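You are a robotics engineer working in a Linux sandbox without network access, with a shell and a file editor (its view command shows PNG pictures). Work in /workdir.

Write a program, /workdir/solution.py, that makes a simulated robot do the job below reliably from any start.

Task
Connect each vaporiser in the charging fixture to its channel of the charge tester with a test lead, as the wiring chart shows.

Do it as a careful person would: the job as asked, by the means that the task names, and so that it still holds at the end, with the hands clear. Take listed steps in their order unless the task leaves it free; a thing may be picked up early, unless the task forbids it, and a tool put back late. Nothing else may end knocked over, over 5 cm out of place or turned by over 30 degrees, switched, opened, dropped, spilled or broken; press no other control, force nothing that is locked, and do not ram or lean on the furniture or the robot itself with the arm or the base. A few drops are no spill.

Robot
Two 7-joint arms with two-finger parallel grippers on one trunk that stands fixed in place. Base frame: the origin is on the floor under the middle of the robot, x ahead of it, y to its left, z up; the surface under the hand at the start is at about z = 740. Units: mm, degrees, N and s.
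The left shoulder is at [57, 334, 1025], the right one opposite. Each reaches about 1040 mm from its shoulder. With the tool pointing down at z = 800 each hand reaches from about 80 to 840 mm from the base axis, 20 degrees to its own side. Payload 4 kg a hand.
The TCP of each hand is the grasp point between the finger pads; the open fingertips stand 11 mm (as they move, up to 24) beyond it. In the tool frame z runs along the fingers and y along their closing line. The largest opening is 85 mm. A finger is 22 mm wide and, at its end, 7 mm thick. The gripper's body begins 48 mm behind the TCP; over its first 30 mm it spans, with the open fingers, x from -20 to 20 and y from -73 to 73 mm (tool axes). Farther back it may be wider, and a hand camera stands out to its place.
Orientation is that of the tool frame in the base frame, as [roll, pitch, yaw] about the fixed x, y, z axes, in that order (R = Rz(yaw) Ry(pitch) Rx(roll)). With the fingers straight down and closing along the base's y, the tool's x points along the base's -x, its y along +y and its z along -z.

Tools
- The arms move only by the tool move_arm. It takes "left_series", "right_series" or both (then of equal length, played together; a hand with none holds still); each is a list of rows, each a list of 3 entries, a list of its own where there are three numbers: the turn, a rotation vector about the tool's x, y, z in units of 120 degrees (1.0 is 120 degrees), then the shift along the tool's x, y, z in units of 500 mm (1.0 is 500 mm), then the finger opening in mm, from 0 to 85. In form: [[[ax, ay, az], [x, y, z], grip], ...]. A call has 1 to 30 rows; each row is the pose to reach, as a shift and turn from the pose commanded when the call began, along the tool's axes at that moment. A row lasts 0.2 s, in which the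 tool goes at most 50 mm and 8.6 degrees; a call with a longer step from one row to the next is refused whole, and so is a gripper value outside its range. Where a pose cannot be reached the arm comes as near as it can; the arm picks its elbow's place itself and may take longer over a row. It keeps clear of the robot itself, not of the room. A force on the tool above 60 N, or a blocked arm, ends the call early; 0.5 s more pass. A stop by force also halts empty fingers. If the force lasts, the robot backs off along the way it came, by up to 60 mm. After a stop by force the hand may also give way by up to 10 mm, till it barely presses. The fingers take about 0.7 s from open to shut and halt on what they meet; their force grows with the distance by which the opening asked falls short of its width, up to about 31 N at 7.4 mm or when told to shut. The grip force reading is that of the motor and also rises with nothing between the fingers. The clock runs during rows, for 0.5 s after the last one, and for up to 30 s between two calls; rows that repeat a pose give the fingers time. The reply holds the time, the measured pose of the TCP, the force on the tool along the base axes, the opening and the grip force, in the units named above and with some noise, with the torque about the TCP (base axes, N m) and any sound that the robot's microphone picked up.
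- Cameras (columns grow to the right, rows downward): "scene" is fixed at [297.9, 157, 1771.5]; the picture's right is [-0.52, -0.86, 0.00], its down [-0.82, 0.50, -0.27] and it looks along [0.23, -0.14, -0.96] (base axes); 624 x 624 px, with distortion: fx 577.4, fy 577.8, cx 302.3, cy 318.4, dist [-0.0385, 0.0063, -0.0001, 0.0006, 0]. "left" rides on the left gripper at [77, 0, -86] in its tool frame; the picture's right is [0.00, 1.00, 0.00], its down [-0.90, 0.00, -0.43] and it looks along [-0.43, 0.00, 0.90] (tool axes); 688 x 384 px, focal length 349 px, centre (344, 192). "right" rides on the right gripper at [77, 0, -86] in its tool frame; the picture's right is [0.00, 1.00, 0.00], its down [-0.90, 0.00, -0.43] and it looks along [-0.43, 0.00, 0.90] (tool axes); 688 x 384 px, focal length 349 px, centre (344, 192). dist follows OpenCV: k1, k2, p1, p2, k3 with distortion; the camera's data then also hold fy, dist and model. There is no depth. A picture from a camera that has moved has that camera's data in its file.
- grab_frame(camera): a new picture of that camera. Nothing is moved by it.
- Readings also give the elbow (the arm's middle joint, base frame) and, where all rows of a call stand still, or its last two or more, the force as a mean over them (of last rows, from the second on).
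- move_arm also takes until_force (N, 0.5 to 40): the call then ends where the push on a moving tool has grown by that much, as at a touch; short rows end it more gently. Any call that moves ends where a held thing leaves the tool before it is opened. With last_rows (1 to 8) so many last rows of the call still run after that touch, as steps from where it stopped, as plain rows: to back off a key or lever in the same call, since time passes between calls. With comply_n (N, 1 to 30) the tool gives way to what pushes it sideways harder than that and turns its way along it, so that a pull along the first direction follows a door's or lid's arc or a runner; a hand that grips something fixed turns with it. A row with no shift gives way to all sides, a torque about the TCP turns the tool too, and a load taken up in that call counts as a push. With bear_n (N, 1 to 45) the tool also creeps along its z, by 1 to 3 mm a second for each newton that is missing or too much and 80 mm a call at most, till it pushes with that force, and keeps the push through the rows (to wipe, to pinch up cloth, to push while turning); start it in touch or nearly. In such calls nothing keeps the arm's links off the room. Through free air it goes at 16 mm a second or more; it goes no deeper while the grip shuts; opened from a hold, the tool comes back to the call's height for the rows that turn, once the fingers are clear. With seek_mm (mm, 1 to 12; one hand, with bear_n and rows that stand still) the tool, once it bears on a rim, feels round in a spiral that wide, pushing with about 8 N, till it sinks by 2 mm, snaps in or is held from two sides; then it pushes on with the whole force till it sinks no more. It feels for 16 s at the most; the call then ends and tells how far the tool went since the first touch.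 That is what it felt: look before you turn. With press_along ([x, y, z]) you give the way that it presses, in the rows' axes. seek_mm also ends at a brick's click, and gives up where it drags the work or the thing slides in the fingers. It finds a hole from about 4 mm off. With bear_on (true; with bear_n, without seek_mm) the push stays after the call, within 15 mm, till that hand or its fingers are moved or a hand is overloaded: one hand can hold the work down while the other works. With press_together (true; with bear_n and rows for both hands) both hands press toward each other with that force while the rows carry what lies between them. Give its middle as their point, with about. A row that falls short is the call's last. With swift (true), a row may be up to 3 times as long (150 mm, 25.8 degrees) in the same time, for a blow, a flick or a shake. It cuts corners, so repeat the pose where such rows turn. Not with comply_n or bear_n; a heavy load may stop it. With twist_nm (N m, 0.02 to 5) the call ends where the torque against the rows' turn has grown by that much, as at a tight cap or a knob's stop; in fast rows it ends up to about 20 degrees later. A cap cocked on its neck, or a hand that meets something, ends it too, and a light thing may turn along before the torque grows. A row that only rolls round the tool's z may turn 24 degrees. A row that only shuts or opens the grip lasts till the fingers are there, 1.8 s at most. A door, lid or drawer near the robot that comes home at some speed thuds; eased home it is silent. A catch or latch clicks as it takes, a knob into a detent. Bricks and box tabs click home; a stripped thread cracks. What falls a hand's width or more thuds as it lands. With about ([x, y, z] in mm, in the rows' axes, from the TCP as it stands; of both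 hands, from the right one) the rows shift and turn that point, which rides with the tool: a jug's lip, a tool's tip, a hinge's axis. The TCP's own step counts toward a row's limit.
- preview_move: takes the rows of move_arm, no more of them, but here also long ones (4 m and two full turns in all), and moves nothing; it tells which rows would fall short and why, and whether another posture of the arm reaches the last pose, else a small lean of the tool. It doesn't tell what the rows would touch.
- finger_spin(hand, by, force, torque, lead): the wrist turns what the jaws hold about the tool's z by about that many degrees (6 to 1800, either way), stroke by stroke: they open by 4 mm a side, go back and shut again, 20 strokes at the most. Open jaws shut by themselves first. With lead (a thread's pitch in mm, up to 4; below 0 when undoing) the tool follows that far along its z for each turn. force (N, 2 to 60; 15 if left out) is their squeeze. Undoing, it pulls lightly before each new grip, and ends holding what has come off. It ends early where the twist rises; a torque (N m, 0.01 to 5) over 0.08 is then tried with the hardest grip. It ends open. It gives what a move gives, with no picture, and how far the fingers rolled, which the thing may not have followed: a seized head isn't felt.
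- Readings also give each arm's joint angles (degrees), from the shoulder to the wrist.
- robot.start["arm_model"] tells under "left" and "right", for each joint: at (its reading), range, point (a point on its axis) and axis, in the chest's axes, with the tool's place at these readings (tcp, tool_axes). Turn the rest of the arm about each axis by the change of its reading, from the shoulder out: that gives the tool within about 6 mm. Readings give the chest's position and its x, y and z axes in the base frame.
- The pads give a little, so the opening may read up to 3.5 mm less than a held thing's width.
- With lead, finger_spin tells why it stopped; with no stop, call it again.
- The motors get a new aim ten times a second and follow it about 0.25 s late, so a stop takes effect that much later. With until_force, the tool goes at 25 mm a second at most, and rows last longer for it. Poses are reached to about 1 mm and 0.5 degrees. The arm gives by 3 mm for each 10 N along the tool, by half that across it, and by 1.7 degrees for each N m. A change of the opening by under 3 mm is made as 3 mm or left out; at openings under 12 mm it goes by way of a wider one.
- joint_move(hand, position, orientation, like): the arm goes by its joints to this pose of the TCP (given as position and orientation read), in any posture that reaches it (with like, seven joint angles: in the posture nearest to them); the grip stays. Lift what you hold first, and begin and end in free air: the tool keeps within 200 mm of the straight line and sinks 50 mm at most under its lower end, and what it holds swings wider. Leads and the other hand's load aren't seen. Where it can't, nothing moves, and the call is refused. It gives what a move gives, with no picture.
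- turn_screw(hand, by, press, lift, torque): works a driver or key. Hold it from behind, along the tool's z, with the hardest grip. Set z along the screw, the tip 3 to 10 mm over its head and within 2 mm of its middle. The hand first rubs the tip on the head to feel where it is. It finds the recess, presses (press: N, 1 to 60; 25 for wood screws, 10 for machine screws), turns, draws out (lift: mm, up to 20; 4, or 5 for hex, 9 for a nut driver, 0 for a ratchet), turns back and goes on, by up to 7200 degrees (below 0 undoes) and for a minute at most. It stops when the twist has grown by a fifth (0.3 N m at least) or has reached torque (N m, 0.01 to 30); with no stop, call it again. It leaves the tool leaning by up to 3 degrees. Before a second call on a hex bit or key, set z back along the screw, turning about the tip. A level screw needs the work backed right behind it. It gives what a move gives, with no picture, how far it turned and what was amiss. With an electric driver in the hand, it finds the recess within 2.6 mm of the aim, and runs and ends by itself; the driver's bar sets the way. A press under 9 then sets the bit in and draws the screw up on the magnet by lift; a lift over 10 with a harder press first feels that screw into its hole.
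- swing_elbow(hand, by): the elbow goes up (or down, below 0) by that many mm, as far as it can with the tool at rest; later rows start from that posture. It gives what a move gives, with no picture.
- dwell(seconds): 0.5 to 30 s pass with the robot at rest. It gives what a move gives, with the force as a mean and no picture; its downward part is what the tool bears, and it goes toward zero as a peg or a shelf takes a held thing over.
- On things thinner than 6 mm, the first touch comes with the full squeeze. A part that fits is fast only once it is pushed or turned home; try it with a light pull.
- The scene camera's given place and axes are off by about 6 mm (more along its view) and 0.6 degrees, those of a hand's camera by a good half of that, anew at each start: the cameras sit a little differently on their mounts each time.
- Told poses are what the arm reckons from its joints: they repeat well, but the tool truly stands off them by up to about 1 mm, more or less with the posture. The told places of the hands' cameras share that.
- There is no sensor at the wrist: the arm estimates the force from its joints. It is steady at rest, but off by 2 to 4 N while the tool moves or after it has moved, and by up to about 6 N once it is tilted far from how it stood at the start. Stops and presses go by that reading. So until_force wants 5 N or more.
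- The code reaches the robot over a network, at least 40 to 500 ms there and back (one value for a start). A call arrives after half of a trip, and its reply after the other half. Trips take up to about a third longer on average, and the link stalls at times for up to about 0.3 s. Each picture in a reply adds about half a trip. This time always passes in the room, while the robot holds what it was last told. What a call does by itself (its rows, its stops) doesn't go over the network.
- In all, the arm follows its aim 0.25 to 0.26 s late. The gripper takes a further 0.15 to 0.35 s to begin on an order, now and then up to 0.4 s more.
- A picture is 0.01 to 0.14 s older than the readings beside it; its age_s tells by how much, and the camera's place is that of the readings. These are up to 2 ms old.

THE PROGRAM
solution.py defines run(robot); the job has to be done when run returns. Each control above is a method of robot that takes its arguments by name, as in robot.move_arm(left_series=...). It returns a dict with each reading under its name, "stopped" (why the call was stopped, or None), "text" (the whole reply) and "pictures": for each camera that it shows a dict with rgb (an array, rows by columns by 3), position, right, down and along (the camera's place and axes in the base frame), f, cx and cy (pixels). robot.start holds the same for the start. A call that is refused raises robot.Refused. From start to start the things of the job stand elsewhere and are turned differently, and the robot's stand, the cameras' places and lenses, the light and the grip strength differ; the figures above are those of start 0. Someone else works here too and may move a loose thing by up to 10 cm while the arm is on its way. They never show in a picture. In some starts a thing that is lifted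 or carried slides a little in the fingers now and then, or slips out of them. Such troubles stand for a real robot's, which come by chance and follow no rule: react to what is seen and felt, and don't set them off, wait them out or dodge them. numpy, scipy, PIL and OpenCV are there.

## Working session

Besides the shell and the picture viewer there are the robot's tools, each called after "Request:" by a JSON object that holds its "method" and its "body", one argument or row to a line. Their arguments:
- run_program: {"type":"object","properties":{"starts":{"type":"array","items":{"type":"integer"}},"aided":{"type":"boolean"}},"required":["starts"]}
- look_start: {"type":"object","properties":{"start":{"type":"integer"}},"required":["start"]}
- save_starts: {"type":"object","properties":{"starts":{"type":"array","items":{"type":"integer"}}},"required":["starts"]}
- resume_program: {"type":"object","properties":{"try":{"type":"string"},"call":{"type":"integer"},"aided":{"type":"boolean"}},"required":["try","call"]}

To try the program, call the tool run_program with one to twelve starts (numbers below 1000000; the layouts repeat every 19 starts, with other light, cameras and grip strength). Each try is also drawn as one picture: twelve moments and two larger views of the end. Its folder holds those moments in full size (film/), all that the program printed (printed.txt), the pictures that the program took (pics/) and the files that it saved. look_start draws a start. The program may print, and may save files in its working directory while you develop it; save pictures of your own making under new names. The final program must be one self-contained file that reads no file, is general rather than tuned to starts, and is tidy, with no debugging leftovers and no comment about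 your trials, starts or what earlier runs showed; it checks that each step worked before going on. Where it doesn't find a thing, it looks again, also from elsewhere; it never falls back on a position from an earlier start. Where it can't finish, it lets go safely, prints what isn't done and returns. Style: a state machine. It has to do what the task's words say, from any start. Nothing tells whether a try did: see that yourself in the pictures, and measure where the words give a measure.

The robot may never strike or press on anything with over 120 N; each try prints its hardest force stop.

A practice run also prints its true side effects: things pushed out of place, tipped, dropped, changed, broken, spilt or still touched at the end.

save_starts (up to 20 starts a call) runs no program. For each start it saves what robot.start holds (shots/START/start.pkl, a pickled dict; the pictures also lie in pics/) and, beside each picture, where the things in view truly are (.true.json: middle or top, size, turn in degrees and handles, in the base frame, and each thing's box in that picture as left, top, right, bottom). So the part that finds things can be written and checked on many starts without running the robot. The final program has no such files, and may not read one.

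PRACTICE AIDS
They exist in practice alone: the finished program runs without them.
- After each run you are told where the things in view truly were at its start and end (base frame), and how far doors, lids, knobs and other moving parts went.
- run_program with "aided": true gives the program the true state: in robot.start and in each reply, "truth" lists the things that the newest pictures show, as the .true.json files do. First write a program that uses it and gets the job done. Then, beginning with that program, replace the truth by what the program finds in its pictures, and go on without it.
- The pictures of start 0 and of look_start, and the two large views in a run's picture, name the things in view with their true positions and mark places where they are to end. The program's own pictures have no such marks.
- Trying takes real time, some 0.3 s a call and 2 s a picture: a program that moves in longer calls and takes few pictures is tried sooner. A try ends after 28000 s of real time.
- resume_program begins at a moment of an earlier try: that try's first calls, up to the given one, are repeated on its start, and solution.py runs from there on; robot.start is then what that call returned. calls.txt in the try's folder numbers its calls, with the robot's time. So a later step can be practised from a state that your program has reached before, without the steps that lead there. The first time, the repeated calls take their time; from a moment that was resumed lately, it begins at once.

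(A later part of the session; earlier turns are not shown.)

View /workdir/v/a.png

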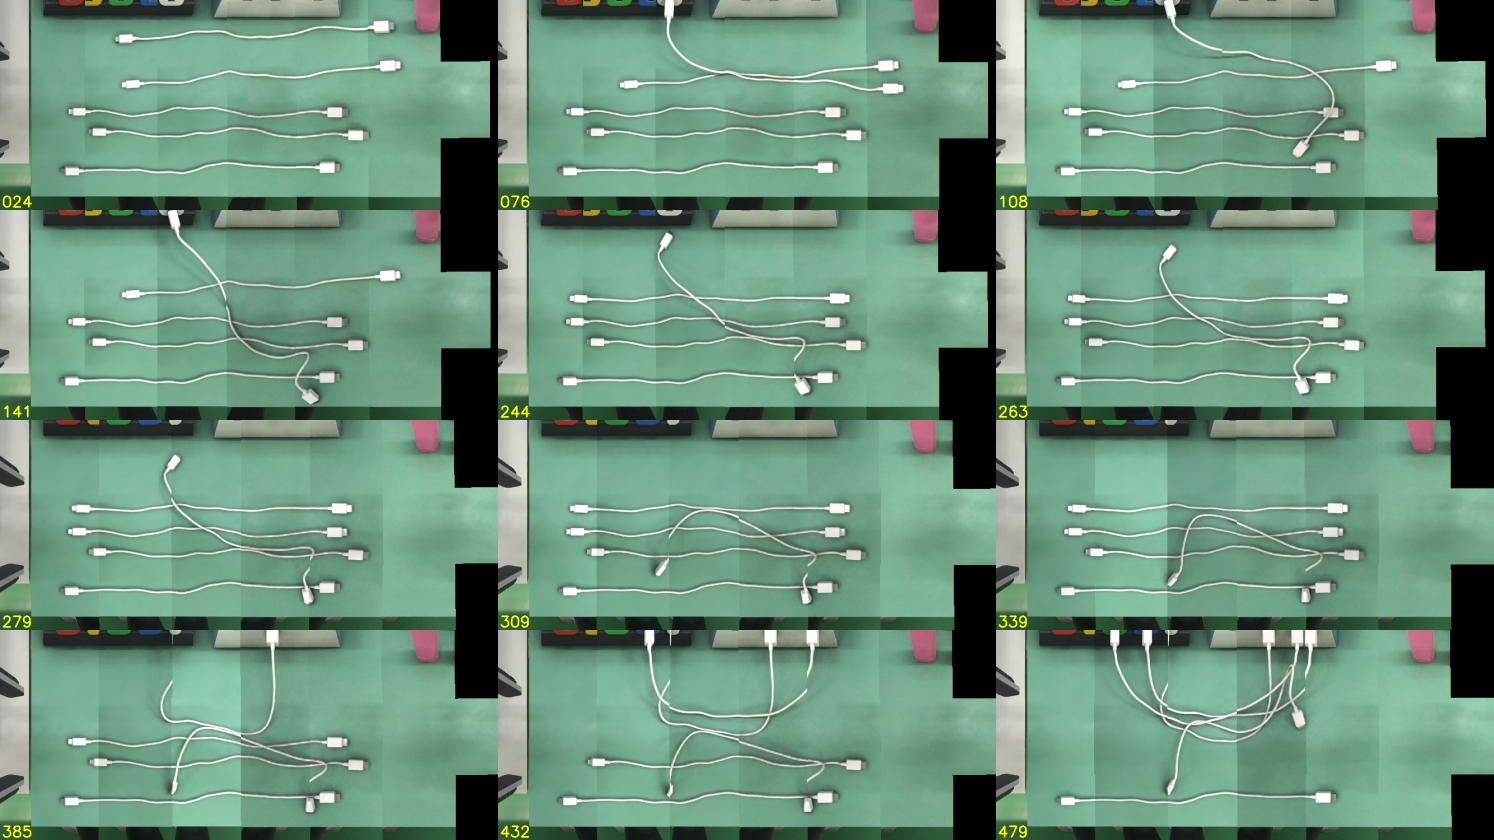

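```bash
cd /workdir && wc -l src/*.py solution.py && cat src/f_job.py
```

```text
   225 src/a_rig.py
    87 src/b_calib.py
   249 src/c_bench.py
   273 src/d_leads.py
   184 src/e_room.py
   609 src/f_job.py
     4 src/g_run.py
  1631 solution.py
  3262 total


# ---------------------------------------------------------------- pairing plugs

UNTRACED = 60.0         # cost of pairing two plugs whose cable can't be followed
UNPAIRED = 70.0


@dataclass
class Lead:
    """The plugs taken to be on one cable, by kind; one of them may not have been found."""
    plugs: dict
    sure: bool = False


def pair_plugs(mat_map, plugs, count, strangers):
    """Sorts plugs into so many leads by following their cables. `strangers` lists pairs of places known not to be joined."""
    smalls, larges = ([plug for plug in plugs if plug.kind is kind][:count] for kind in KINDS)
    clear = [plug for plug in smalls + larges if plug.score > 0.7]
    costs = np.full((count, count), UNPAIRED)
    for i, small in enumerate(smalls):
        for j, (large, cost) in enumerate(zip(larges, mat_map.trace(small, larges))):
            tried = any(np.abs(pair - [small.place, large.place]).max() < 15.0 for pair in strangers)
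            likely = cost < UNTRACED or (small in clear and large in clear)
            if likely and not tried and np.linalg.norm(small.place - large.place) < SPAN + 8.0:
                costs[i, j] = min(cost, UNTRACED)
    best = optimize.linear_sum_assignment(costs)
    leads = []
    for i, j in zip(*best):
        if costs[i, j] < UNPAIRED:
            others = costs.copy()
            # With every plug in sight, none can be left without a mate.
            others[i, j] = 3.0 * UNPAIRED if len(clear) == 2 * count else UNPAIRED
            margin = others[optimize.linear_sum_assignment(others)].sum() - costs[best].sum()
            leads.append(Lead({SMALL: smalls[i], LARGE: larges[j]}, margin > 40.0))
    paired = [plug for lead in leads for plug in lead.plugs.values()]
    return leads + [Lead({plug.kind: plug}) for plug in clear if plug not in paired]


# ---------------------------------------------------------------- the job

CARRY_HEIGHT = 105.0    # over the mat; the fingers then clear the loops of connected leads
# Where a plug is aimed, up and to the left of its socket, in each round of pushes.
AIMS = ([(0, 0)], [(0, 0), (2, 0), (-2, 0)], [(0, 0), (0, 1.8), (0, -1.8), (3.5, 0), (-3.5, 0)])


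def count_near(places, plug):
    return sum(np.linalg.norm(plug.place - place) < 15.0 for place in places)


class Job:
    """The state machine. Each state is a method that returns the next one."""

    def __init__(self, robot):
        self.rig = Rig(robot)
        self.rough = None           # rough middle of the vaporiser sockets
        self.rows = {}              # kind -> Row
        self.colours = self.figures = None
        self.links = []             # what the chart asks for: kind -> socket index
        self.seated = {kind: set() for kind in KINDS}
        self.room = self.lead = self.link = self.stroke = None
        self.plugs, self.grasps, self.holds = [], {}, {}
        self.ends = {}              # where the plugs of the lead in work were last let go
        self.strangers = []         # pairs of places whose plugs proved not to be on one cable
        self.misses = []            # places where a plug couldn't be taken
        self.raked = []             # places from which a plug was to be raked out
        self.pressed = []           # (kind, socket index) of plugs pushed again since the last one went in
        self.make_way = False       # whether the lead in work is only to be laid aside
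        self.nose_up = set()        # kinds of plug that sat nose up in the fingers since the last lead was connected
        self.surveys = self.asides = self.rounds = self.retakes = 0
        self.trouble = None

    def work(self):
        state, refusals = self.begin, 0
        while state is not None:
            try:
                state = state()
            except self.rig.robot.Refused as refusal:
                refusals += 1
                if refusals < 4 and self.room is not None:
                    state = self.clear_up
                elif self.trouble is None:
                    state = self.fail(f"the robot refused a move ({refusal})")
                else:
                    state = None
        if self.trouble is not None:
            names = [self.colours[link[SMALL]] for link in self.open_links] if self.links else ["all"]
            print(f"Not done: {self.trouble}. Vaporisers not connected: {', '.join(names) or 'none'}.")

    def fail(self, trouble):
        self.trouble = trouble
        return self.finish

    @property
    def level(self):
        return np.mean([row.mat for row in self.rows.values()]) if len(self.rows) == 2 else BENCH_HEIGHT

    @property
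    def open_links(self):
        return [link for link in self.links if any(index not in self.seated[kind] for kind, index in link.items())]

    # ---- finding things

    def begin(self):
        for hand in HANDS:
            self.rig.rest(hand)
        return self.find_bench

    def find_bench(self):
        for x, y in ((300, 170), (300, 350), (330, -20), (420, 170), (420, 380), (260, 60)):
            self.rig.move({"left": camera_pose([x, y, 1110.0], 0.0, 46.0),
                           "right": camera_pose([300.0, min(y - 380.0, -190.0), 1110.0], 0.0, 46.0)}, hold=1)
            self.rough = find_fixture(self.rig.look("left"))
            if self.rough is not None:
                self.rough[1] -= SMALL.pitch / 2.0
                return self.calibrate
        return self.fail("the charging fixture wasn't found")

    def survey_poses(self, shift=(0.0, 0.0)):
        """Pairs of poses from which the hand cameras look straight down on the mat, from its left to its right."""
        x, y = (self.rows[SMALL].middle if self.rows else self.rough)[:2] + shift
        return [{"left": camera_pose([x - 150.0, y + left, self.level + 210.0], 90.0, 0.0),
                 "right": camera_pose([x - 150.0, y + right, self.level + 210.0], -90.0, 0.0)}
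                for left, right in ((160.0, -290.0), (30.0, -420.0), (-100.0, -550.0))]

    def calibrate(self):
        """Finds how each hand camera sits from where it sees its own fingers."""
        todo = list(HANDS)
        for poses in self.survey_poses()[1:] + self.survey_poses((-40.0, -40.0)):
            self.rig.move(poses)
            shots = {hand: [] for hand in todo}
            for opening in (30.0, 85.0):
                self.rig.grip(dict.fromkeys(todo, opening))
                for hand in todo:
                    shots[hand].append((self.rig.look(hand), opening))
            for hand in shots:
                mount = fit_mount(shots[hand])
                if mount is not None:
                    self.rig.mount[hand] = mount
                    todo.remove(hand)
            if not todo:
                return self.find_sockets
        return self.fail("the hand cameras couldn't be calibrated")

    def find_sockets(self):
        near = {SMALL: self.rough, LARGE: self.rough - [0.0, 285.0, 0.0]}
        for back, aside in ((130.0, 0.0), (130.0, 0.0), (145.0, 20.0), (125.0, -25.0), (160.0, -50.0), (150.0, 60.0)):
            places = {kind: near[kind] + [-back, aside, 150.0] for kind in KINDS}
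            self.rig.move({kind.hand: camera_pose(places[kind], 0.0, 45.0) for kind in KINDS}, hold=1)
            self.rig.settle()
            for kind in (kind for kind in KINDS if kind not in self.rows):
                view = self.rig.look(kind.hand)
                row = find_row(view, kind, near[kind])
                if row is None:
                    continue
                centred, near[kind] = np.linalg.norm(row.middle - near[kind]) < 20.0, row.middle
                if kind is SMALL:
                    marks = self.colours = vaporiser_colours(view, row)
                else:
                    marks = self.figures = channel_figures(view, row)
                if centred and marks is not None:
                    self.rows[kind] = row
            if len(self.rows) == 2:
                return self.read_wiring
        return self.fail("the sockets weren't found")

    def read_wiring(self):
        x, y = self.rows[LARGE].middle[:2]
        for back, aside, lean in ((120, 105, 68), (120, 55, 72), (120, 165, 72), (150, 105, 62), (90, 0, 66), (150, 200, 76)):
            place = np.array([x - back, y + aside, self.level + 320.0])
            self.rig.move({"right": camera_pose(place, 0.0, lean), "left": Pose([430.0, place[1] + 330.0, 1030.0])}, hold=1)
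            wiring = read_chart(self.rig.look("right"), self.figures)
            if wiring is not None:
                # From the inside out, so that the loops keep off the plugs that still lie on the mat.
                self.links = [{SMALL: index, LARGE: wiring[name]} for index, name in enumerate(self.colours)][::-1]
                self.ends = {kind: self.roomy_place(kind) for kind in KINDS}
                self.rig.move({"right": Pose([430.0, y - 100.0, 1030.0])})
                return self.survey
        return self.fail("the wiring chart couldn't be read")

    def raise_hands(self, hands=HANDS):
        """Lifts hands above everything on the bench."""
        rises = {hand: self.level + 150.0 - self.rig.pose(hand).place[2] for hand in hands}
        poses = {hand: self.rig.pose(hand).shifted(rise * UP) for hand, rise in rises.items() if rise > 15.0}
        if poses:
            self.rig.move(poses)

    def survey(self):
        """Maps the mat with the loose leads on it; each time from a slightly different place."""
        self.surveys += 1
        if self.surveys > 40:
            return self.fail("no lead could be taken and plugged in")
        self.raise_hands()
        self.rig.opening = dict.fromkeys(HANDS, 85.0)
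        views = []
        for poses in self.survey_poses(((0.0, 0.0), (-12.0, -25.0), (12.0, -12.0))[len(self.misses) % 3]):
            if not self.rig.move(poses, hold=1) or any(map(self.rig.contorted, HANDS)):
                self.raise_hands()
                for hand in HANDS:
                    self.rig.rest(hand)
                self.rig.move(poses, hold=1)
            views += [self.rig.look(hand) for hand in HANDS]
        middle = np.round(self.rows[SMALL].middle[:2])
        self.room = Room(MatMap(views, middle - [345.0, 680.0], middle + [80.0, 210.0], self.level), self.rows, self.seated)
        return self.make_room

    def make_room(self):
        """Looks for a plug that lies too near the fixture or the tester to be taken well."""
        self.plugs = self.room.map.plugs(self.room.floor)
        for plug in sorted(self.plugs, key=lambda plug: plug.place[0]):
            gap = self.rows[SMALL].middle[0] - plug.place[0]
            if plug.score > 0.7 and gap < 60.0 and count_near(self.raked, plug) < 2:
                grasp = self.room.plan_grasp(plug)
                stroke = self.room.plan_rake(plug, gap) if grasp is None or grasp.cost > 18.0 else None
                if stroke is not None:
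                    self.stroke = (plug, *stroke)
                    return self.rake
        return self.choose

    def reach_in(self, paths):
        """Takes hands along their paths; an empty hand without one goes out of the way."""
        x, y, _ = next(iter(paths.values()))[-1].place
        aside = {hand: Pose([max(x - 120.0, 380.0), y + 330.0 * SIDE[hand], self.level + 200.0], 45.0 * SIDE[hand])
                 for hand in (kind.hand for kind in KINDS if kind not in self.holds)}
        return self.rig.move({**aside, **paths}, hold=1)

    def rake(self):
        """Draws a plug into the open with shut fingertips behind it."""
        rig, (plug, pose, pull) = self.rig, self.stroke
        hand, over, back = plug.kind.hand, pose.shifted(12.0 * UP), -pose.matrix[:, 2]
        self.raked.append(plug.place)
        rig.opening[hand] = 0.0
        self.reach_in({hand: [over.shifted(40.0 * back + 80.0 * UP), over.shifted(40.0 * back)]})
        if rig.move({hand: over}, step=5.0, until_force=8.0):
            rig.trim({hand: over})
            rig.move({hand: pose.shifted(-1.0 * UP)}, step=4.0)
            rig.move({hand: pose.shifted(-(pull + 1.0) * unit(pose.yaw) - UP)}, step=5.0, until_force=15.0)
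        rig.move({hand: rig.pose(hand).shifted(10.0 * back + 30.0 * UP)})
        return self.inspect

    def under_next_loop(self, plug):
        """Whether a plug lies where the next lead to be connected will drape its loop."""
        small, large = (self.rows[kind].socket(index) for kind, index in self.open_links[0].items())
        span = np.linalg.norm(small - large)
        reach = [40.0 + 0.42 * math.sqrt(CABLE_LENGTH ** 2 - span ** 2), 30.0 + span / 2.0]
        return np.linalg.norm((plug.place - (small + large) / 2.0)[:2] / reach, 3) < 1.0

    def rated_grasps(self, lead, to_tow):
        """The grasps that there are for the plugs of a lead, and their costs, which grow with each miss."""
        grasps = {kind: self.room.plan_grasp(plug, to_tow) for kind, plug in lead.plugs.items()}
        return grasps, {kind: grasp.cost + 35.0 * count_near(self.misses, grasp.plug) for kind, grasp in grasps.items() if grasp}

    def best_way(self, lead):
        """The rank of a lead, lowest first and below 0 if it can't wait, and the grasps for it, or None.
        With a single grasp the lead is to be towed."""
        places = [plug.place for plug in lead.plugs.values()]
        gap = self.rows[SMALL].middle[0] - max(place[0] for place in places) if len(places) == 2 else 30.0
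        hemmed_in, (grasps, costs) = gap < 50.0, self.rated_grasps(lead, False)
        if len(costs) == 2 and places[0][1] - places[1][1] > HANDS_APART and max(costs.values()) < (45.0 if hemmed_in else 100.0):
            return gap + sum(costs.values()) - 400.0 * any(map(self.under_next_loop, lead.plugs.values())), grasps
        grasps, costs = self.rated_grasps(lead, True)
        if not costs:
            return None
        easier = min(costs, key=costs.get)
        return gap + costs[easier] + (-150.0 if hemmed_in else 100.0), {easier: grasps[easier]}

    def choose(self):
        """Picks the lead to deal with next: those near the sockets first, before loops come to lie over them."""
        ways = [(self.best_way(lead), lead) for lead in pair_plugs(self.room.map, self.plugs, len(self.open_links), self.strangers)]
        ways = sorted(((*way, lead) for way, lead in ways if way is not None), key=lambda way: way[0])
        if not ways:
            self.misses.append(np.zeros(3))
            return self.survey
        _, self.grasps, self.lead = ways[0]
        self.link, self.rounds = self.open_links[0], 0
        self.make_way = len(ways) > 1 and ways[1][0] < 0.0 and self.asides < 2 and not self.seated[SMALL]
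        return self.pick

    # ---- taking a lead

    def pick(self):
        """Looks at the chosen plugs again from close above, and takes them."""
< truncated lines 293-335 >
...    inside = rig.pose(kind.hand).to_tool(grasp.plug.place) * [1.0, 0.0, 1.0]
            # A plug turns only a little with pads that lean sideways.
            self.holds[kind] = Hold(grasp.plug, inside, grasp.pose.tilt, 0.7 * grasp.pose.roll)
        return []

    def holding(self, kind):
        """Whether a hand has its plug, and nothing more, between its fingers."""
        return kind.height - 1.2 < self.rig.width(kind.hand) < math.hypot(kind.width, kind.height) + 0.6

    @property
    def held_square(self):
        """Whether the plugs in hand are gripped by their narrow sides, as they must be to go in."""
        return all(abs(self.rig.width(kind.hand) - kind.width) < 1.2 for kind in self.holds)

    def end_of(self, kind):
        """Where that end of the lead in work is."""
        return self.rig.pose(kind.hand).to_base(self.holds[kind].inside) if kind in self.holds else self.ends[kind]

    def missed(self, kinds):
        self.misses += [self.grasps[kind].plug.place for kind in kinds]
        self.raise_hands([kind.hand for kind in self.grasps])
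        return self.clear_up

    def lift(self):
        """Raises the lead, slack, so that it doesn't bring connected loops up to the fingers."""
        rig, across = self.rig, self.holds[LARGE].plug.place - self.holds[SMALL].plug.place
        span = np.linalg.norm(across)
        inward = across / span * np.clip((span - 330.0) / 2.0, 0.0, 45.0)
        rig.move({hand: rig.pose(hand).shifted(25.0 * UP) for hand in HANDS}, step=25.0)
        if all(map(self.holding, KINDS)):
            rig.move({hand: rig.pose(hand).shifted(SIDE[hand] * inward + (CARRY_HEIGHT - 29.0) * UP) for hand in HANDS}, step=25.0)
        self.asides += self.make_way
        if self.make_way or not self.held_square:
            return self.clear_up
        return self.gauge if self.lead.sure else self.tug

    def draw_taut(self, middle, heading):
        """Draws the hands gently apart above a line. False if no cable holds them back."""
        middle = np.r_[middle[:2], self.level + CARRY_HEIGHT]
        self.rig.move(stretched(self.holds, middle, heading, SPAN - 18.0), step=25.0)
        return not self.rig.move(stretched(self.holds, middle, heading, SPAN + 22.0), step=2.0, until_force=6.0)

    def tug(self):
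        """Feels whether the hands hold one and the same lead."""
        rig, middle = self.rig, np.mean([hold.plug.place for hold in self.holds.values()], axis=0)
        middle[0] = np.clip(middle[0], 340.0, self.rows[SMALL].middle[0] - 85.0)
        joined = self.draw_taut(middle, 90.0)
        rig.move({hand: rig.pose(hand).shifted([0.0, -35.0 * SIDE[hand], 0.0]) for hand in HANDS})
        if not self.held_square:
            return self.clear_up
        return self.gauge if joined else self.part

    def part(self):
        """Puts two plugs back that aren't on one cable."""
        small, large = (self.holds[kind].plug.place for kind in KINDS)
        self.strangers.append(np.array([self.set_down(SMALL, small, large), self.set_down(LARGE, large, small)]))
        return self.clear_up

    def tow(self):
        """Draws a lead by the plug in hand until its other plug lies in the open."""
        rig, (kind, hold) = self.rig, next(iter(self.holds.items()))
        held, other = hold.plug, OTHER[kind]
        stuck = self.lead.plugs.get(other)
        if stuck is None:
            place = [self.rows[other].middle[0] - 15.0, held.place[1] + SIDE[other.hand] * (SPAN - 20.0), held.place[2]]
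            stuck = Plug(other, np.array(place), 90.0 * SIDE[other.hand])
        end, freed = self.room.plan_tow(held, stuck)
        self.ends[other] = stuck.place
        if end is None:
            self.misses.append(held.place)
            return self.clear_up
        way = (end - stuck.place) * [1.0, 1.0, 0.0]
        inward = (stuck.place - held.place) / np.linalg.norm(stuck.place - held.place)
        slack = stuck.place + (TOW_SPAN - 15.0) * way / np.linalg.norm(way) + TOW_HEIGHT * UP
        raised = rig.pose(kind.hand).shifted(25.0 * UP)
        rig.move({kind.hand: [raised, raised.shifted(40.0 * inward + [-30.0, 0.0, 85.0]), hold.pose(slack, heading_of(way))]}, step=25.0)
        rig.move({kind.hand: hold.pose(end, heading_of(way))}, step=5.0, until_force=10.0)
        if self.holding(kind):
            self.set_down(kind, end, freed)
        return self.clear_up

    # ---- plugging it in

    def before_socket(self, kind, gap, up=0.0, left=0.0):
        """The pose that holds a plug's nose so far before its socket."""
        row = self.rows[kind]
        place = self.seat(kind, self.link[kind]).point(-kind.nose - gap, left) + up * UP
        return self.holds[kind].pose(place, row.heading)

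    def seat(self, kind, index):
        """A plug as it sits in a socket."""
        row = self.rows[kind]
        place = row.socket(index) - kind.length / 2.0 * unit(row.heading)
        return Plug(kind, np.r_[place[:2], self.level + SOCKET_HEIGHT], row.heading)

    def waiting_poses(self, back=135.0, outward=0.0):
        """Poses before the sockets in which the cameras see the held plugs against the mat."""
        places = {kind: self.rows[kind].socket(index) + [-back, outward * SIDE[kind.hand], CARRY_HEIGHT - 20.0]
                  for kind, index in self.link.items()}
        places[LARGE][1] = min(places[LARGE][1], places[SMALL][1] - 200.0)
        return {kind.hand: Pose(places[kind], 0.0, -10.0) for kind in self.holds}

    def gauge(self):
        """Carries the plugs before their sockets and looks whether they have moved in the fingers.
        A small move is allowed for; after a large one the lead is taken anew, each time with more allowed."""
        views, fits = {kind: [] for kind in self.holds}, {}
        for back, outward in ((135.0, 0.0), (150.0, 10.0), (132.0, 25.0)):
            if not self.rig.move(self.waiting_poses(back, outward), step=25.0, hold=1) or not self.held_square:
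                return self.clear_up
            for kind in list(views):
                views[kind].append(self.rig.look(kind.hand))
                fits[kind] = fit_held_plug(views[kind], kind, self.holds[kind].inside, self.holds[kind].tilt)
                if fits[kind] is not None and fits[kind][1] < 1.3:
                    del views[kind]
            if not views:
                break
        moves = {kind: fits[kind] for kind in views if fits[kind] is not None}
        self.holds.update({kind: self.holds[kind].moved(change) for kind, (change, _) in moves.items()})
        self.nose_up |= {kind for kind in moves if self.holds[kind].tilt < -4.0}
        if any(shift > 5.5 + 1.5 * self.retakes or self.holds[kind].tilt < -7.0 for kind, (_, shift) in moves.items()):
            self.retakes += 1
            return self.clear_up
        self.holds.update({kind: self.holds[kind].for_push() for kind in moves})
        return self.insert

    @property
    def in_turn(self):
        """The kind of plug to be plugged in next."""
        return SMALL if SMALL in self.holds else LARGE

    def push_home(self, kind, up, left):
        """One straight push at a socket. True if the plug snapped in."""
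        rig, hand, force = self.rig, kind.hand, 38.0 if self.rounds > 1 else 28.0
        start = self.before_socket(kind, 5.0, up, left)
        rig.move({hand: start})
        rig.trim({hand: start})
        rig.move({hand: start.shifted((16.0 + force / 1.8) * unit(self.rows[kind].heading))}, step=2.0, until_force=force)
        return rig.heard("snap")

    def insert(self):
        rig, kind = self.rig, self.in_turn
        rig.move({kind.hand: self.before_socket(kind, 12.0, 25.0)}, step=25.0)
        for up, left in AIMS[self.rounds]:
            if not self.held_square:
                break
            if self.push_home(kind, up, left):
                return self.release
            rig.move({kind.hand: rig.pose(kind.hand).shifted(-10.0 * unit(self.rows[kind].heading))})
        rig.move({kind.hand: [self.before_socket(kind, 12.0, 25.0), self.waiting_poses()[kind.hand]]}, step=25.0)
        self.rounds += 1
        return self.gauge if self.rounds < len(AIMS) else self.clear_up

    def let_go_of(self, kind):
        """Opens the fingers just enough to leave a seated plug, and lifts them away."""
        self.rig.grip({kind.hand: kind.width + 9.0})
        del self.holds[kind]
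        pose = self.rig.pose(kind.hand).shifted([-5.0, 0.0, 45.0])
        self.rig.move({kind.hand: [pose, pose.shifted([-40.0, 70.0 * SIDE[kind.hand], 70.0])]})

    def release(self):
        kind = self.in_turn
        self.seated[kind].add(self.link[kind])
        self.ends[kind] = self.seat(kind, self.link[kind]).point(-30.0)
        self.rounds, self.pressed = 0, []
        self.let_go_of(kind)
        if self.holds:
            return self.gauge
        self.nose_up, self.retakes = set(), 0
        return self.clear_up

    # ---- when something has gone amiss

    def clear_up(self):
        """Leaves the hands empty and every lead either connected or loose."""
        for kind in [kind for kind in self.holds if not self.holding(kind)]:
            self.ends[kind] = self.end_of(kind)
            del self.holds[kind]
            self.rig.grip({kind.hand: 30.0})
            self.raise_hands([kind.hand])
        half_done = [link for link in self.open_links if any(index in self.seated[kind] for kind, index in link.items())]
        if len(self.holds) == 2:
            return self.put_back
        if self.link in half_done:
            return self.unplug
        for kind in list(self.holds):
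            self.set_down(kind, self.roomy_place(kind), self.ends[OTHER[kind]])
        self.link = half_done[0] if half_done else None
        return self.unplug if half_done else self.inspect

    def roomy_place(self, kind):
        return self.rows[kind].middle + [-130.0, 45.0 if kind is SMALL else -95.0, 0.0]

    def leave_on_mat(self, poses):
        """Lowers hands to these poses or until they touch, lets their plugs go and takes them up again."""
        rig = self.rig
        rig.move({hand: pose.shifted(22.0 * UP) for hand, pose in poses.items()}, step=25.0)
        for kind in [kind for kind in self.holds if kind.hand in poses]:
            rig.move({kind.hand: poses[kind.hand]}, step=4.0, until_force=7.0)
            self.ends[kind] = self.end_of(kind)
            del self.holds[kind]
        rig.grip({hand: rig.width(hand) + 9.0 for hand in poses})
        clear = {hand: rig.pose(hand).shifted(-30.0 * pose.matrix[:, 2]) for hand, pose in poses.items()}
        rig.move({hand: [pose, pose.shifted(80.0 * UP)] for hand, pose in clear.items()})

    def set_down(self, kind, wanted, anchor):
        """Leaves one held plug on a free spot of the mat, and returns that place."""
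        spot = self.room.free_spot(self.holds[kind].plug, wanted, anchor)
        pose, now = self.holds[kind].pose(spot.place, spot.heading), self.rig.pose(kind.hand)
        self.rig.move({kind.hand: pose.shifted(max(now.place[2] - pose.place[2], 25.0) * UP)}, step=25.0)
        self.leave_on_mat({kind.hand: pose})
        return spot.place

    def put_back(self):
        """Lays the lead down drawn straight: a cable keeps its bends, and they would lift or roll its plugs."""
        rig = self.rig
        if all(rig.width(kind.hand) < kind.height + 1.2 for kind in KINDS):
            self.holds = {kind: replace(hold, roll=TOPPLE * SIDE[kind.hand]) for kind, hold in self.holds.items()}
        middle, heading = self.room.free_line(self.holds, np.mean([self.roomy_place(kind) for kind in KINDS], axis=0))
        joined = self.draw_taut(middle, heading)
        if not all(map(self.holding, KINDS)):
            return self.clear_up
        if not joined:
            return self.part
        self.leave_on_mat({hand: rig.pose(hand).shifted((middle[2] - self.level - CARRY_HEIGHT) * UP) for hand in HANDS})
        return self.clear_up

    def take_seated(self, kind, index):
        """Shuts the fingers on a plug in its socket. False if none is there."""
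        self.raise_hands()
        plug = self.seat(kind, index)
        pose = Pose(plug.point(-kind.setback) + (fingertip(kind.width) - 3.5) * UP, plug.heading)
        self.reach_in({kind.hand: [pose.shifted([-10.0, 0.0, 100.0])]})
        return not self.take({kind: Grasp(plug, pose, kind.width + 9.0, 0.0)})

    def unplug(self):
        """Frees the one seated end of a lead, so that the lead can be taken as a whole again."""
        kind = SMALL if self.link[SMALL] in self.seated[SMALL] else LARGE
        self.seated[kind].discard(self.link[kind])
        if not self.take_seated(kind, self.link[kind]):
            self.raise_hands()
            return self.clear_up
        self.rig.move({kind.hand: self.before_socket(kind, 25.0)}, step=4.0)
        self.rig.move(self.waiting_poses(), step=25.0)
        self.ends[OTHER[kind]] = self.seat(OTHER[kind], self.link[OTHER[kind]]).point(-100.0)
        return self.clear_up

    # ---- the end

    def inspect(self):
        """Looks down on the plugs in their sockets, from a second place too if any doesn't look home."""
        rig = self.rig
        self.raise_hands()
        rig.opening = dict.fromkeys(HANDS, 85.0)
        doubtful = [(kind, index) for kind in KINDS for index in self.seated[kind]]
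        for back, aside in ((28.0, 0.0), (45.0, 15.0)):
            if doubtful:
                rig.move({kind.hand: camera_pose(row.middle + [-back, aside * SIDE[kind.hand], 240.0], 90.0 * SIDE[kind.hand], 0.0)
                          for kind, row in self.rows.items()}, hold=1)
                views = {kind: rig.look(kind.hand) for kind in KINDS}
                doubtful = [(kind, index) for kind, index in doubtful if not looks_seated(views[kind], self.seat(kind, index))]
        for socket in doubtful:
            if socket not in self.pressed:
                self.pressed.append(socket)
                return self.press_again
        if self.open_links:
            return self.survey
        return self.fail(f"{len(doubtful)} of the plugs may not be fully home") if doubtful else self.finish

    def press_again(self):
        """Feels for a plug that doesn't look home, and pushes it in if it is there."""
        rig, (kind, index) = self.rig, self.pressed[-1]
        if not self.take_seated(kind, index):
            self.seated[kind].discard(index)
            return self.clear_up
        rig.move({kind.hand: rig.pose(kind.hand).shifted(24.0 * unit(self.rows[kind].heading))}, step=2.0, until_force=28.0)
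        self.let_go_of(kind)
        return self.inspect

    def finish(self):
        """Lets go of whatever is still held and takes the hands away."""
        for kind in list(self.holds):
            self.set_down(kind, self.roomy_place(kind), self.ends[OTHER[kind]])
        self.raise_hands()
        self.rig.move({hand: Pose([400.0, 240.0 * SIDE[hand], self.level + 280.0], 30.0 * SIDE[hand]) for hand in HANDS})
        return None
```

```bash
cd /workdir && cat src/g_run.py && cat build && ls runs | tail -15
```

```text
def run(robot):
    Job(robot).work()
#!/bin/bash
cd /workdir
if [ "$1" = final ]; then cat src/*.py > solution.py; else (cat src/*.py dev/rec.py; echo "_DBG=${1:-1}; _LEADS=${2:-9}; _SURVEYS=${3:-12}"; cat dev/tail.py) > solution.py; fi
python3 -m py_compile solution.py && (python3 -m pyflakes solution.py 2>/dev/null | grep -v redefin; true)
039_start89
039_start90
040_start70
041_start70
042_start70
043_start70
044_start100
044_start101
044_start102
044_start103
044_start95
044_start96
044_start97
044_start98
044_start99
```

```bash
cd /workdir && sed -n 288,340p src/f_job.py && cat src/a_rig.py
```

```text
        for kind, grasp in self.grasps.items():
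            plug, place = grasp.plug, np.round(grasp.plug.place[:2])
            close_up = MatMap([rig.look(kind.hand)], place - 55.0, place + 55.0, self.level)
            seen = fit_plug(close_up.views[0], close_up.whites[0], plug, (-8, 0, 8), 4.0)
            still_there = seen.score > min(0.6, 0.72 * plug.score)
            grasp = self.room.plan_grasp(seen, len(self.grasps) == 1, close_up, kind in self.nose_up) if still_there else None
            if grasp is None:
                return self.missed([kind])
            self.grasps[kind] = grasp
        blocked = self.take(self.grasps)
        if blocked:
            return self.missed(blocked)
        return self.lift if len(self.holds) == 2 else self.tow

    def take(self, grasps):
        """Lowers the fingers around plugs and shuts them. Returns the kinds for which that failed."""
        rig, poses = self.rig, {kind.hand: grasp.pose for kind, grasp in grasps.items()}
        rig.grip({kind.hand: grasp.opening for kind, grasp in grasps.items()})
        start = {hand: pose.shifted(45.0 * UP) for hand, pose in poses.items()}
        rig.move(start)
        rig.trim(start)
        rig.move({hand: pose.shifted(2.5 * UP) for hand, pose in poses.items()}, step=5.0, until_force=7.0)
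        if any(rig.pose(hand).place[2] > pose.place[2] + 4.5 for hand, pose in poses.items()):
            return list(grasps)
        rig.move(poses)
        rig.trim({hand: pose for hand, pose in poses.items() if not pose.roll})
        return self.shut(grasps)

    def shut(self, grasps):
        """Shuts the fingers on plugs, or opens them again if any of these isn't caught. Returns those kinds."""
        rig = self.rig
        rig.grip({kind.hand: 0.0 for kind in grasps})
        failed = [kind for kind in grasps if not self.holding(kind)]
        if failed:
            rig.grip({kind.hand: grasp.opening for kind, grasp in grasps.items()})
            return failed
        for kind, grasp in grasps.items():
            inside = rig.pose(kind.hand).to_tool(grasp.plug.place) * [1.0, 0.0, 1.0]
            # A plug turns only a little with pads that lean sideways.
            self.holds[kind] = Hold(grasp.plug, inside, grasp.pose.tilt, 0.7 * grasp.pose.roll)
        return []

    def holding(self, kind):
        """Whether a hand has its plug, and nothing more, between its fingers."""
        return kind.height - 1.2 < self.rig.width(kind.hand) < math.hypot(kind.width, kind.height) + 0.6

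    @property
    def held_square(self):
        """Whether the plugs in hand are gripped by their narrow sides, as they must be to go in."""
        return all(abs(self.rig.width(kind.hand) - kind.width) < 1.2 for kind in self.holds)

    def end_of(self, kind):
        """Where that end of the lead in work is."""
"""Connects each vaporiser to its channel of the charge tester with a test lead, as the wiring chart shows.

The left hand works the small plugs and the vaporisers, the right hand the large plugs and the tester.
Everything is found with the hand cameras. The states of `Job` run in this order:

    begin, find_bench, calibrate, find_sockets, read_wiring
    for each lead:
        survey, make_room (rake), choose, pick (tow), lift (tug, part)
        for each of its plugs: gauge, insert, release
        clear_up (put_back, unplug), inspect (press_again)
    finish

States in brackets are entered only when needed. Lengths are in mm, angles in degrees and forces in N.
"""
import itertools
import math
from dataclasses import dataclass, replace

import cv2
import numpy as np
from scipy import ndimage, optimize
from scipy.spatial.transform import Rotation

HANDS = ("left", "right")
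SIDE = {"left": 1.0, "right": -1.0}
UP = np.array([0.0, 0.0, 1.0])

# Hand camera as drawn: its place in the tool frame, and its right, down and along axes.
CAMERA_PLACE = np.array([77.0, 0.0, -86.4])
CAMERA_AXES = np.array([[0.0, 1.0, 0.0], [-0.90256, 0.0, -0.43056], [-0.43056, 0.0, 0.90256]])
CAMERA_LEAN = 25.5


# ---------------------------------------------------------------- geometry

def unit(heading):
    """Level unit vector for a heading in degrees."""
    return np.array([math.cos(math.radians(heading)), math.sin(math.radians(heading)), 0.0])


def heading_of(vector):
    return math.degrees(math.atan2(vector[1], vector[0]))


def wrap(angle):
    return (angle + 180.0) % 360.0 - 180.0


@dataclass
class Pose:
    """A tool pose. At zero angles the fingers point down and the camera looks ahead along +x;
    yaw turns that view, tilt swings the fingers toward it and roll swings them to its left."""
    place: np.ndarray
    yaw: float = 0.0
    tilt: float = 0.0
    roll: float = 0.0

    def __post_init__(self):
        self.place = np.array(self.place, float)

    @property
    def matrix(self):
        turn = Rotation.from_euler("ZXY", [self.yaw, self.roll, -self.tilt], degrees=True)
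        return turn.as_matrix() @ np.diag([-1.0, 1.0, -1.0])

    def to_base(self, point):
        return self.place + np.asarray(point) @ self.matrix.T

    def to_tool(self, point):
        return (np.asarray(point) - self.place) @ self.matrix

    def shifted(self, by):
        return Pose(self.place + by, self.yaw, self.tilt, self.roll)

    def toward(self, other, share):
        mine, its = (np.r_[p.place, p.yaw, p.tilt, p.roll] for p in (self, other))
        mix = mine + share * (its - mine)
        return Pose(mix[:3], *mix[3:])


def wrist_yaw(hand, heading):
    """The heading as an angle within the turning range of that wrist."""
    middle = 115.0 * SIDE[hand]
    return middle + wrap(heading - middle)


class View:
    """A picture with the place and axes of the camera that took it."""

    def __init__(self, rgb, place, axes, focal, centre, tool=None, opening=None):
        self.rgb, self.place, self.axes, self.focal, self.centre = rgb, place, axes, focal, centre
        self.tool, self.opening = tool, opening

    def project(self, points):
        local = (np.asarray(points, float) - self.place) @ self.axes.T
        return self.centre + self.focal * local[..., :2] / np.maximum(local[..., 2:], 1e-3)

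    def rays(self, pixels):
        flat = (np.asarray(pixels, float) - self.centre) / self.focal
        return np.concatenate([flat, np.ones_like(flat[..., :1])], -1) @ self.axes

    def meet(self, pixels, normal, offset):
        """Where the pixels' rays meet the plane normal . x = offset."""
        rays = self.rays(pixels)
        return self.place + rays * ((offset - self.place @ normal) / (rays @ normal))[..., None]

    def sample(self, image, points):
        """Values of an image of this view at points in space; NaN outside the picture."""
        pixels = self.project(points).astype(np.float32)
        return cv2.remap(image.astype(np.float32), pixels[..., 0], pixels[..., 1], cv2.INTER_LINEAR,
                         borderMode=cv2.BORDER_CONSTANT, borderValue=(np.nan,) * 4)


# ---------------------------------------------------------------- the robot

REST = np.array([430.0, 190.0, 1085.0])
REST_JOINTS = [5.0, 15.0, -27.0, 82.0, 7.0, 84.0, 150.0]


class Rig:
    """Moves, grips and looks in terms of base-frame poses."""

    def __init__(self, robot):
        self.robot = robot
        self.reading = robot.start
        self.opening = {hand: 85.0 for hand in HANDS}
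        self.mount = {hand: (CAMERA_PLACE, CAMERA_AXES) for hand in HANDS}

    def pose(self, hand):
        matrix = Rotation.from_euler("xyz", self.reading[hand + "_orientation"], degrees=True).as_matrix()
        turn = Rotation.from_matrix(matrix @ np.diag([-1.0, 1.0, -1.0]))
        yaw, roll, lean = turn.as_euler("ZXY", degrees=True)
        return Pose(self.reading[hand + "_position"], wrist_yaw(hand, yaw), -lean, roll)

    def force(self, hand):
        return np.array(self.reading[hand + "_wrist_force"], float)

    def width(self, hand):
        return self.reading[hand + "_gripper_width"]

    def heard(self, sound):
        return sound in str(self.reading.get("heard") or "")

    def settle(self):
        self.reading = self.robot.dwell(seconds=0.5)

    def move(self, paths, step=45.0, hold=0, **options):
        """Takes each named hand through its pose or list of poses. True if all of them got there."""
        paths = {hand: path if isinstance(path, list) else [path] for hand, path in paths.items()}
        trail = {hand: [self.pose(hand)] for hand in paths}
        for leg in range(max(map(len, paths.values()))):
            ends = {hand: (trail[hand][-1], path[min(leg, len(path) - 1)]) for hand, path in paths.items()}
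            rows = max(self._rows_between(a, b, step) for a, b in ends.values())
            for hand, (a, b) in ends.items():
                trail[hand] += [a.toward(b, k / rows) for k in range(1, rows + 1)]
        trail = {hand: poses[1:] + poses[-1:] * hold for hand, poses in trail.items()}
        while all(trail.values()):
            series = {hand: self._rows(hand, poses) for hand, poses in trail.items()}
            count = min(map(len, series.values()))
            series = {hand + "_series": rows[:count] for hand, rows in series.items()}
            self.reading = self.robot.move_arm(**series, **options)
            if self.reading["stopped"] or not all(self.is_at(hand, poses[count - 1]) for hand, poses in trail.items()):
                return False
            trail = {hand: poses[count:] for hand, poses in trail.items()}
        return True

    def is_at(self, hand, pose):
        now = self.pose(hand)
        turn = Rotation.from_matrix(now.matrix.T @ pose.matrix).magnitude()
        return np.linalg.norm(now.place - pose.place) < 15.0 and math.degrees(turn) < 6.0

    def trim(self, poses):
        """Takes out what is left of the miss after a longer move."""
        for _ in range(2):
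            off = {hand: pose for hand, pose in poses.items() if np.abs(self.pose(hand).place - pose.place).max() > 0.35}
            if off:
                self.move(off)

    def rest(self, hand):
        """Brings a raised hand to its resting place, with the arm in its usual posture."""
        place = REST * [1.0, SIDE[hand], 1.0]
        try:
            self.reading = self.robot.joint_move(hand=hand, position=place.tolist(), orientation=[180.0, 0.0, 180.0],
                                                 like=REST_JOINTS)
        except self.robot.Refused:
            self.move({hand: Pose(place)})

    def contorted(self, hand):
        joints = self.reading[hand + "_joint angles"]
        return abs(joints[2]) > 85.0 or abs(joints[4]) > 100.0 or joints[5] < 0.0

    @staticmethod
    def _rows_between(a, b, step):
        turn = abs(a.yaw - b.yaw) ** 2 + (abs(a.tilt - b.tilt) + abs(a.roll - b.roll)) ** 2
        return max(1, math.ceil(np.linalg.norm(a.place - b.place) / step), math.ceil(math.sqrt(turn) / 7.0))

    def _rows(self, hand, poses):
        """Rows for as many of the poses as one call can hold."""
        now, rows = self.pose(hand), []
        for pose in poses[:30]:
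            turn = Rotation.from_matrix(now.matrix.T @ pose.matrix).as_rotvec(degrees=True) / 120.0
            shift = now.to_tool(pose.place) / 500.0
            if max(np.linalg.norm(turn), np.linalg.norm(shift)) > 1.0:
                break
            rows.append([turn.tolist(), shift.tolist(), float(self.opening[hand])])
        return rows

    def grip(self, openings):
        """Sets finger openings with the arms at rest."""
        self.opening.update(openings)
        series = {hand + "_series": [[[0, 0, 0], [0, 0, 0], float(width)]] for hand, width in openings.items()}
        self.reading = self.robot.move_arm(**series)

    def look(self, hand):
        picture = self.robot.grab_frame(camera=hand)["pictures"][hand]
        pose, (place, axes) = self.pose(hand), self.mount[hand]
        centre = np.array([picture["cx"], picture["cy"]], float) - 0.5
        return View(np.asarray(picture["rgb"]), pose.to_base(place), axes @ pose.matrix.T, picture["f"], centre,
                    pose, self.width(hand))


def camera_pose(place, yaw, lean):
    """The tool pose that puts the hand camera at a place, looking `lean` degrees up from straight down."""
    pose = Pose(place, yaw, lean - CAMERA_LEAN)
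    return pose.shifted(-pose.matrix @ CAMERA_PLACE)
```

```bash
cd /workdir && head -130 runs/044_start98/calls.txt | cut -c1-220; ls runs/044_start98; cat /tmp/seq.py
```

```text
1 1.1 s joint_move
2 4.0 s joint_move
3 5.4 s move_arm
4 5.4 s grab_frame
5 9.1 s move_arm
6 10.7 s move_arm
7 10.7 s grab_frame
8 10.8 s grab_frame
9 12.4 s move_arm
10 12.5 s grab_frame
11 12.6 s grab_frame
12 16.7 s move_arm
13 17.8 s dwell
14 17.9 s grab_frame
15 18.2 s grab_frame
16 20.6 s move_arm
17 20.7 s grab_frame
18 22.9 s move_arm
19 26.4 s move_arm
20 26.5 s grab_frame
21 26.6 s grab_frame
22 28.1 s move_arm
23 28.2 s grab_frame
24 28.3 s grab_frame
25 29.9 s move_arm
26 29.9 s grab_frame
27 30.0 s grab_frame
28 35.2 s move_arm
29 35.2 s grab_frame
30 35.4 s grab_frame
31 36.9 s move_arm
32 37.6 s move_arm
33 38.4 s move_arm
34 39.2 s move_arm
35 41.6 s move_arm
36 42.4 s move_arm
37 43.2 s move_arm
38 44.0 s move_arm
39 45.3 s move_arm
40 46.1 s move_arm
41 47.5 s move_arm
42 51.0 s move_arm
43 51.1 s grab_frame
44 51.2 s grab_frame
45 52.2 s move_arm
46 52.3 s grab_frame
47 54.1 s move_arm
48 55.0 s move_arm
49 55.8 s move_arm
50 56.5 s move_arm
51 59.8 s move_arm
52 60.6 s move_arm
53 61.6 s move_arm
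54 63.2 s move_arm
55 64.5 s move_arm
56 65.3 s move_arm
57 68.5 s move_arm
58 69.9 s move_arm
59 71.7 s move_arm
60 72.8 s move_arm
61 74.2 s move_arm
62 77.7 s move_arm
63 77.8 s grab_frame
64 77.9 s grab_frame
65 79.4 s move_arm
66 79.5 s grab_frame
67 79.6 s grab_frame
68 81.2 s move_arm
69 81.2 s grab_frame
70 81.3 s grab_frame
71 87.0 s move_arm
72 87.0 s grab_frame
73 88.3 s move_arm
74 89.1 s move_arm
75 89.8 s move_arm
76 90.6 s move_arm
77 93.0 s move_arm
78 93.8 s move_arm
79 94.5 s move_arm
80 95.3 s move_arm
81 96.7 s move_arm
82 99.1 s move_arm
83 104.1 s move_arm
84 105.5 s move_arm
85 107.3 s move_arm
86 109.1 s move_arm
87 110.6 s move_arm
88 112.0 s move_arm
89 114.7 s move_arm
90 114.7 s grab_frame
91 114.8 s grab_frame
92 116.4 s move_arm
93 116.5 s grab_frame
94 116.6 s grab_frame
95 118.1 s move_arm
96 118.2 s grab_frame
97 118.3 s grab_frame
98 124.9 s move_arm
99 126.5 s move_arm
100 126.5 s grab_frame
101 128.0 s move_arm
102 128.8 s move_arm
103 129.6 s move_arm
104 130.3 s move_arm
105 132.7 s move_arm
106 133.5 s move_arm
107 134.2 s move_arm
108 135.0 s move_arm
109 136.2 s move_arm
110 140.6 s move_arm
111 146.4 s move_arm
112 147.4 s move_arm
113 149.1 s move_arm
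114 150.9 s move_arm
115 152.1 s move_arm
116 153.4 s move_arm
117 155.9 s move_arm
118 156.0 s grab_frame
119 156.1 s grab_frame
120 157.6 s move_arm
121 157.6 s grab_frame
122 157.7 s grab_frame
123 159.3 s move_arm
124 159.3 s grab_frame
125 159.4 s grab_frame
126 163.9 s move_arm
127 164.0 s grab_frame
128 164.2 s grab_frame
129 165.6 s move_arm
130 166.4 s move_arm
calls.txt
film
film.png
pics
printed.txt
solution.py
import sys; sys.path.insert(0,'/tmp')
from g66 import *
import os
d=sys.argv[1]; st=int(d.split('start')[1]); F,y0=BENCH[st%19]
ns=sorted((os.path.basename(p)[:-4] for p in glob.glob(f'{d}/pics/*.png') if 'scene' not in p),key=lambda n:int(n.split('_')[0]))
L=[n for n in ns if 'left' in n]; R=[n for n in ns if 'right' in n]
M={'left':S.fit_mount([(pview(d,L[2]),30.),(pview(d,L[3]),85.)]),'right':S.fit_mount([(pview(d,R[1]),30.),(pview(d,R[2]),85.)])}
def kind(n):
    j=json.load(open(f'{d}/pics/{n}.json')); z=j['position'][2]; a=j['along']
    if a[2]<-0.995 and abs(z-950)<6: return 'S'
    if a[2]<-0.995 and abs(z-1019)<6: return 'I'
    if abs(a[0]-0.267)<0.03 and abs(a[1])<0.03: return 'G'
    return 'p'
seq=[(n,kind(n)) for n in ns[8:]]
txt=[];last=None;surveys=[]
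for n,k in seq:
    if k!=last: txt.append(f' | {k}{n.split("_")[0]}')
    if k=='S' and (last!='S' or len(surveys[-1])==6): surveys.append([])
    if k=='S': surveys[-1].append(n)
    txt.append(n.split('_')[1][0]); last=k
print(''.join(txt))
T=[]
for s in surveys:
    if len(s)<6 or (len(sys.argv)>2 and not int(sys.argv[2])<=int(s[0].split('_')[0])<=int(sys.argv[3])): continue
    vs=[pview(d,n,M[n.split('_')[1]]) for n in s]; mid=np.array([F,y0+190.])
    mm=S.MatMap(vs,mid-[345,680],mid+[80,210],740.)
    im=np.zeros(mm.seen.shape+(3,),np.uint8)
    for k,v in enumerate(vs):
        im[mm.source==k]=np.nan_to_num(v.sample(v.rgb,mm.points))[mm.source==k]
    im=up(im)[50:,:].copy(); cv2.putText(im,s[0][:3],(3,im.shape[0]-6),0,0.9,(255,255,0),2); T.append(im)
mont(T[:12],3 if len(T)>6 else 2,scale=0.56 if len(T)>6 else 0.75)
```

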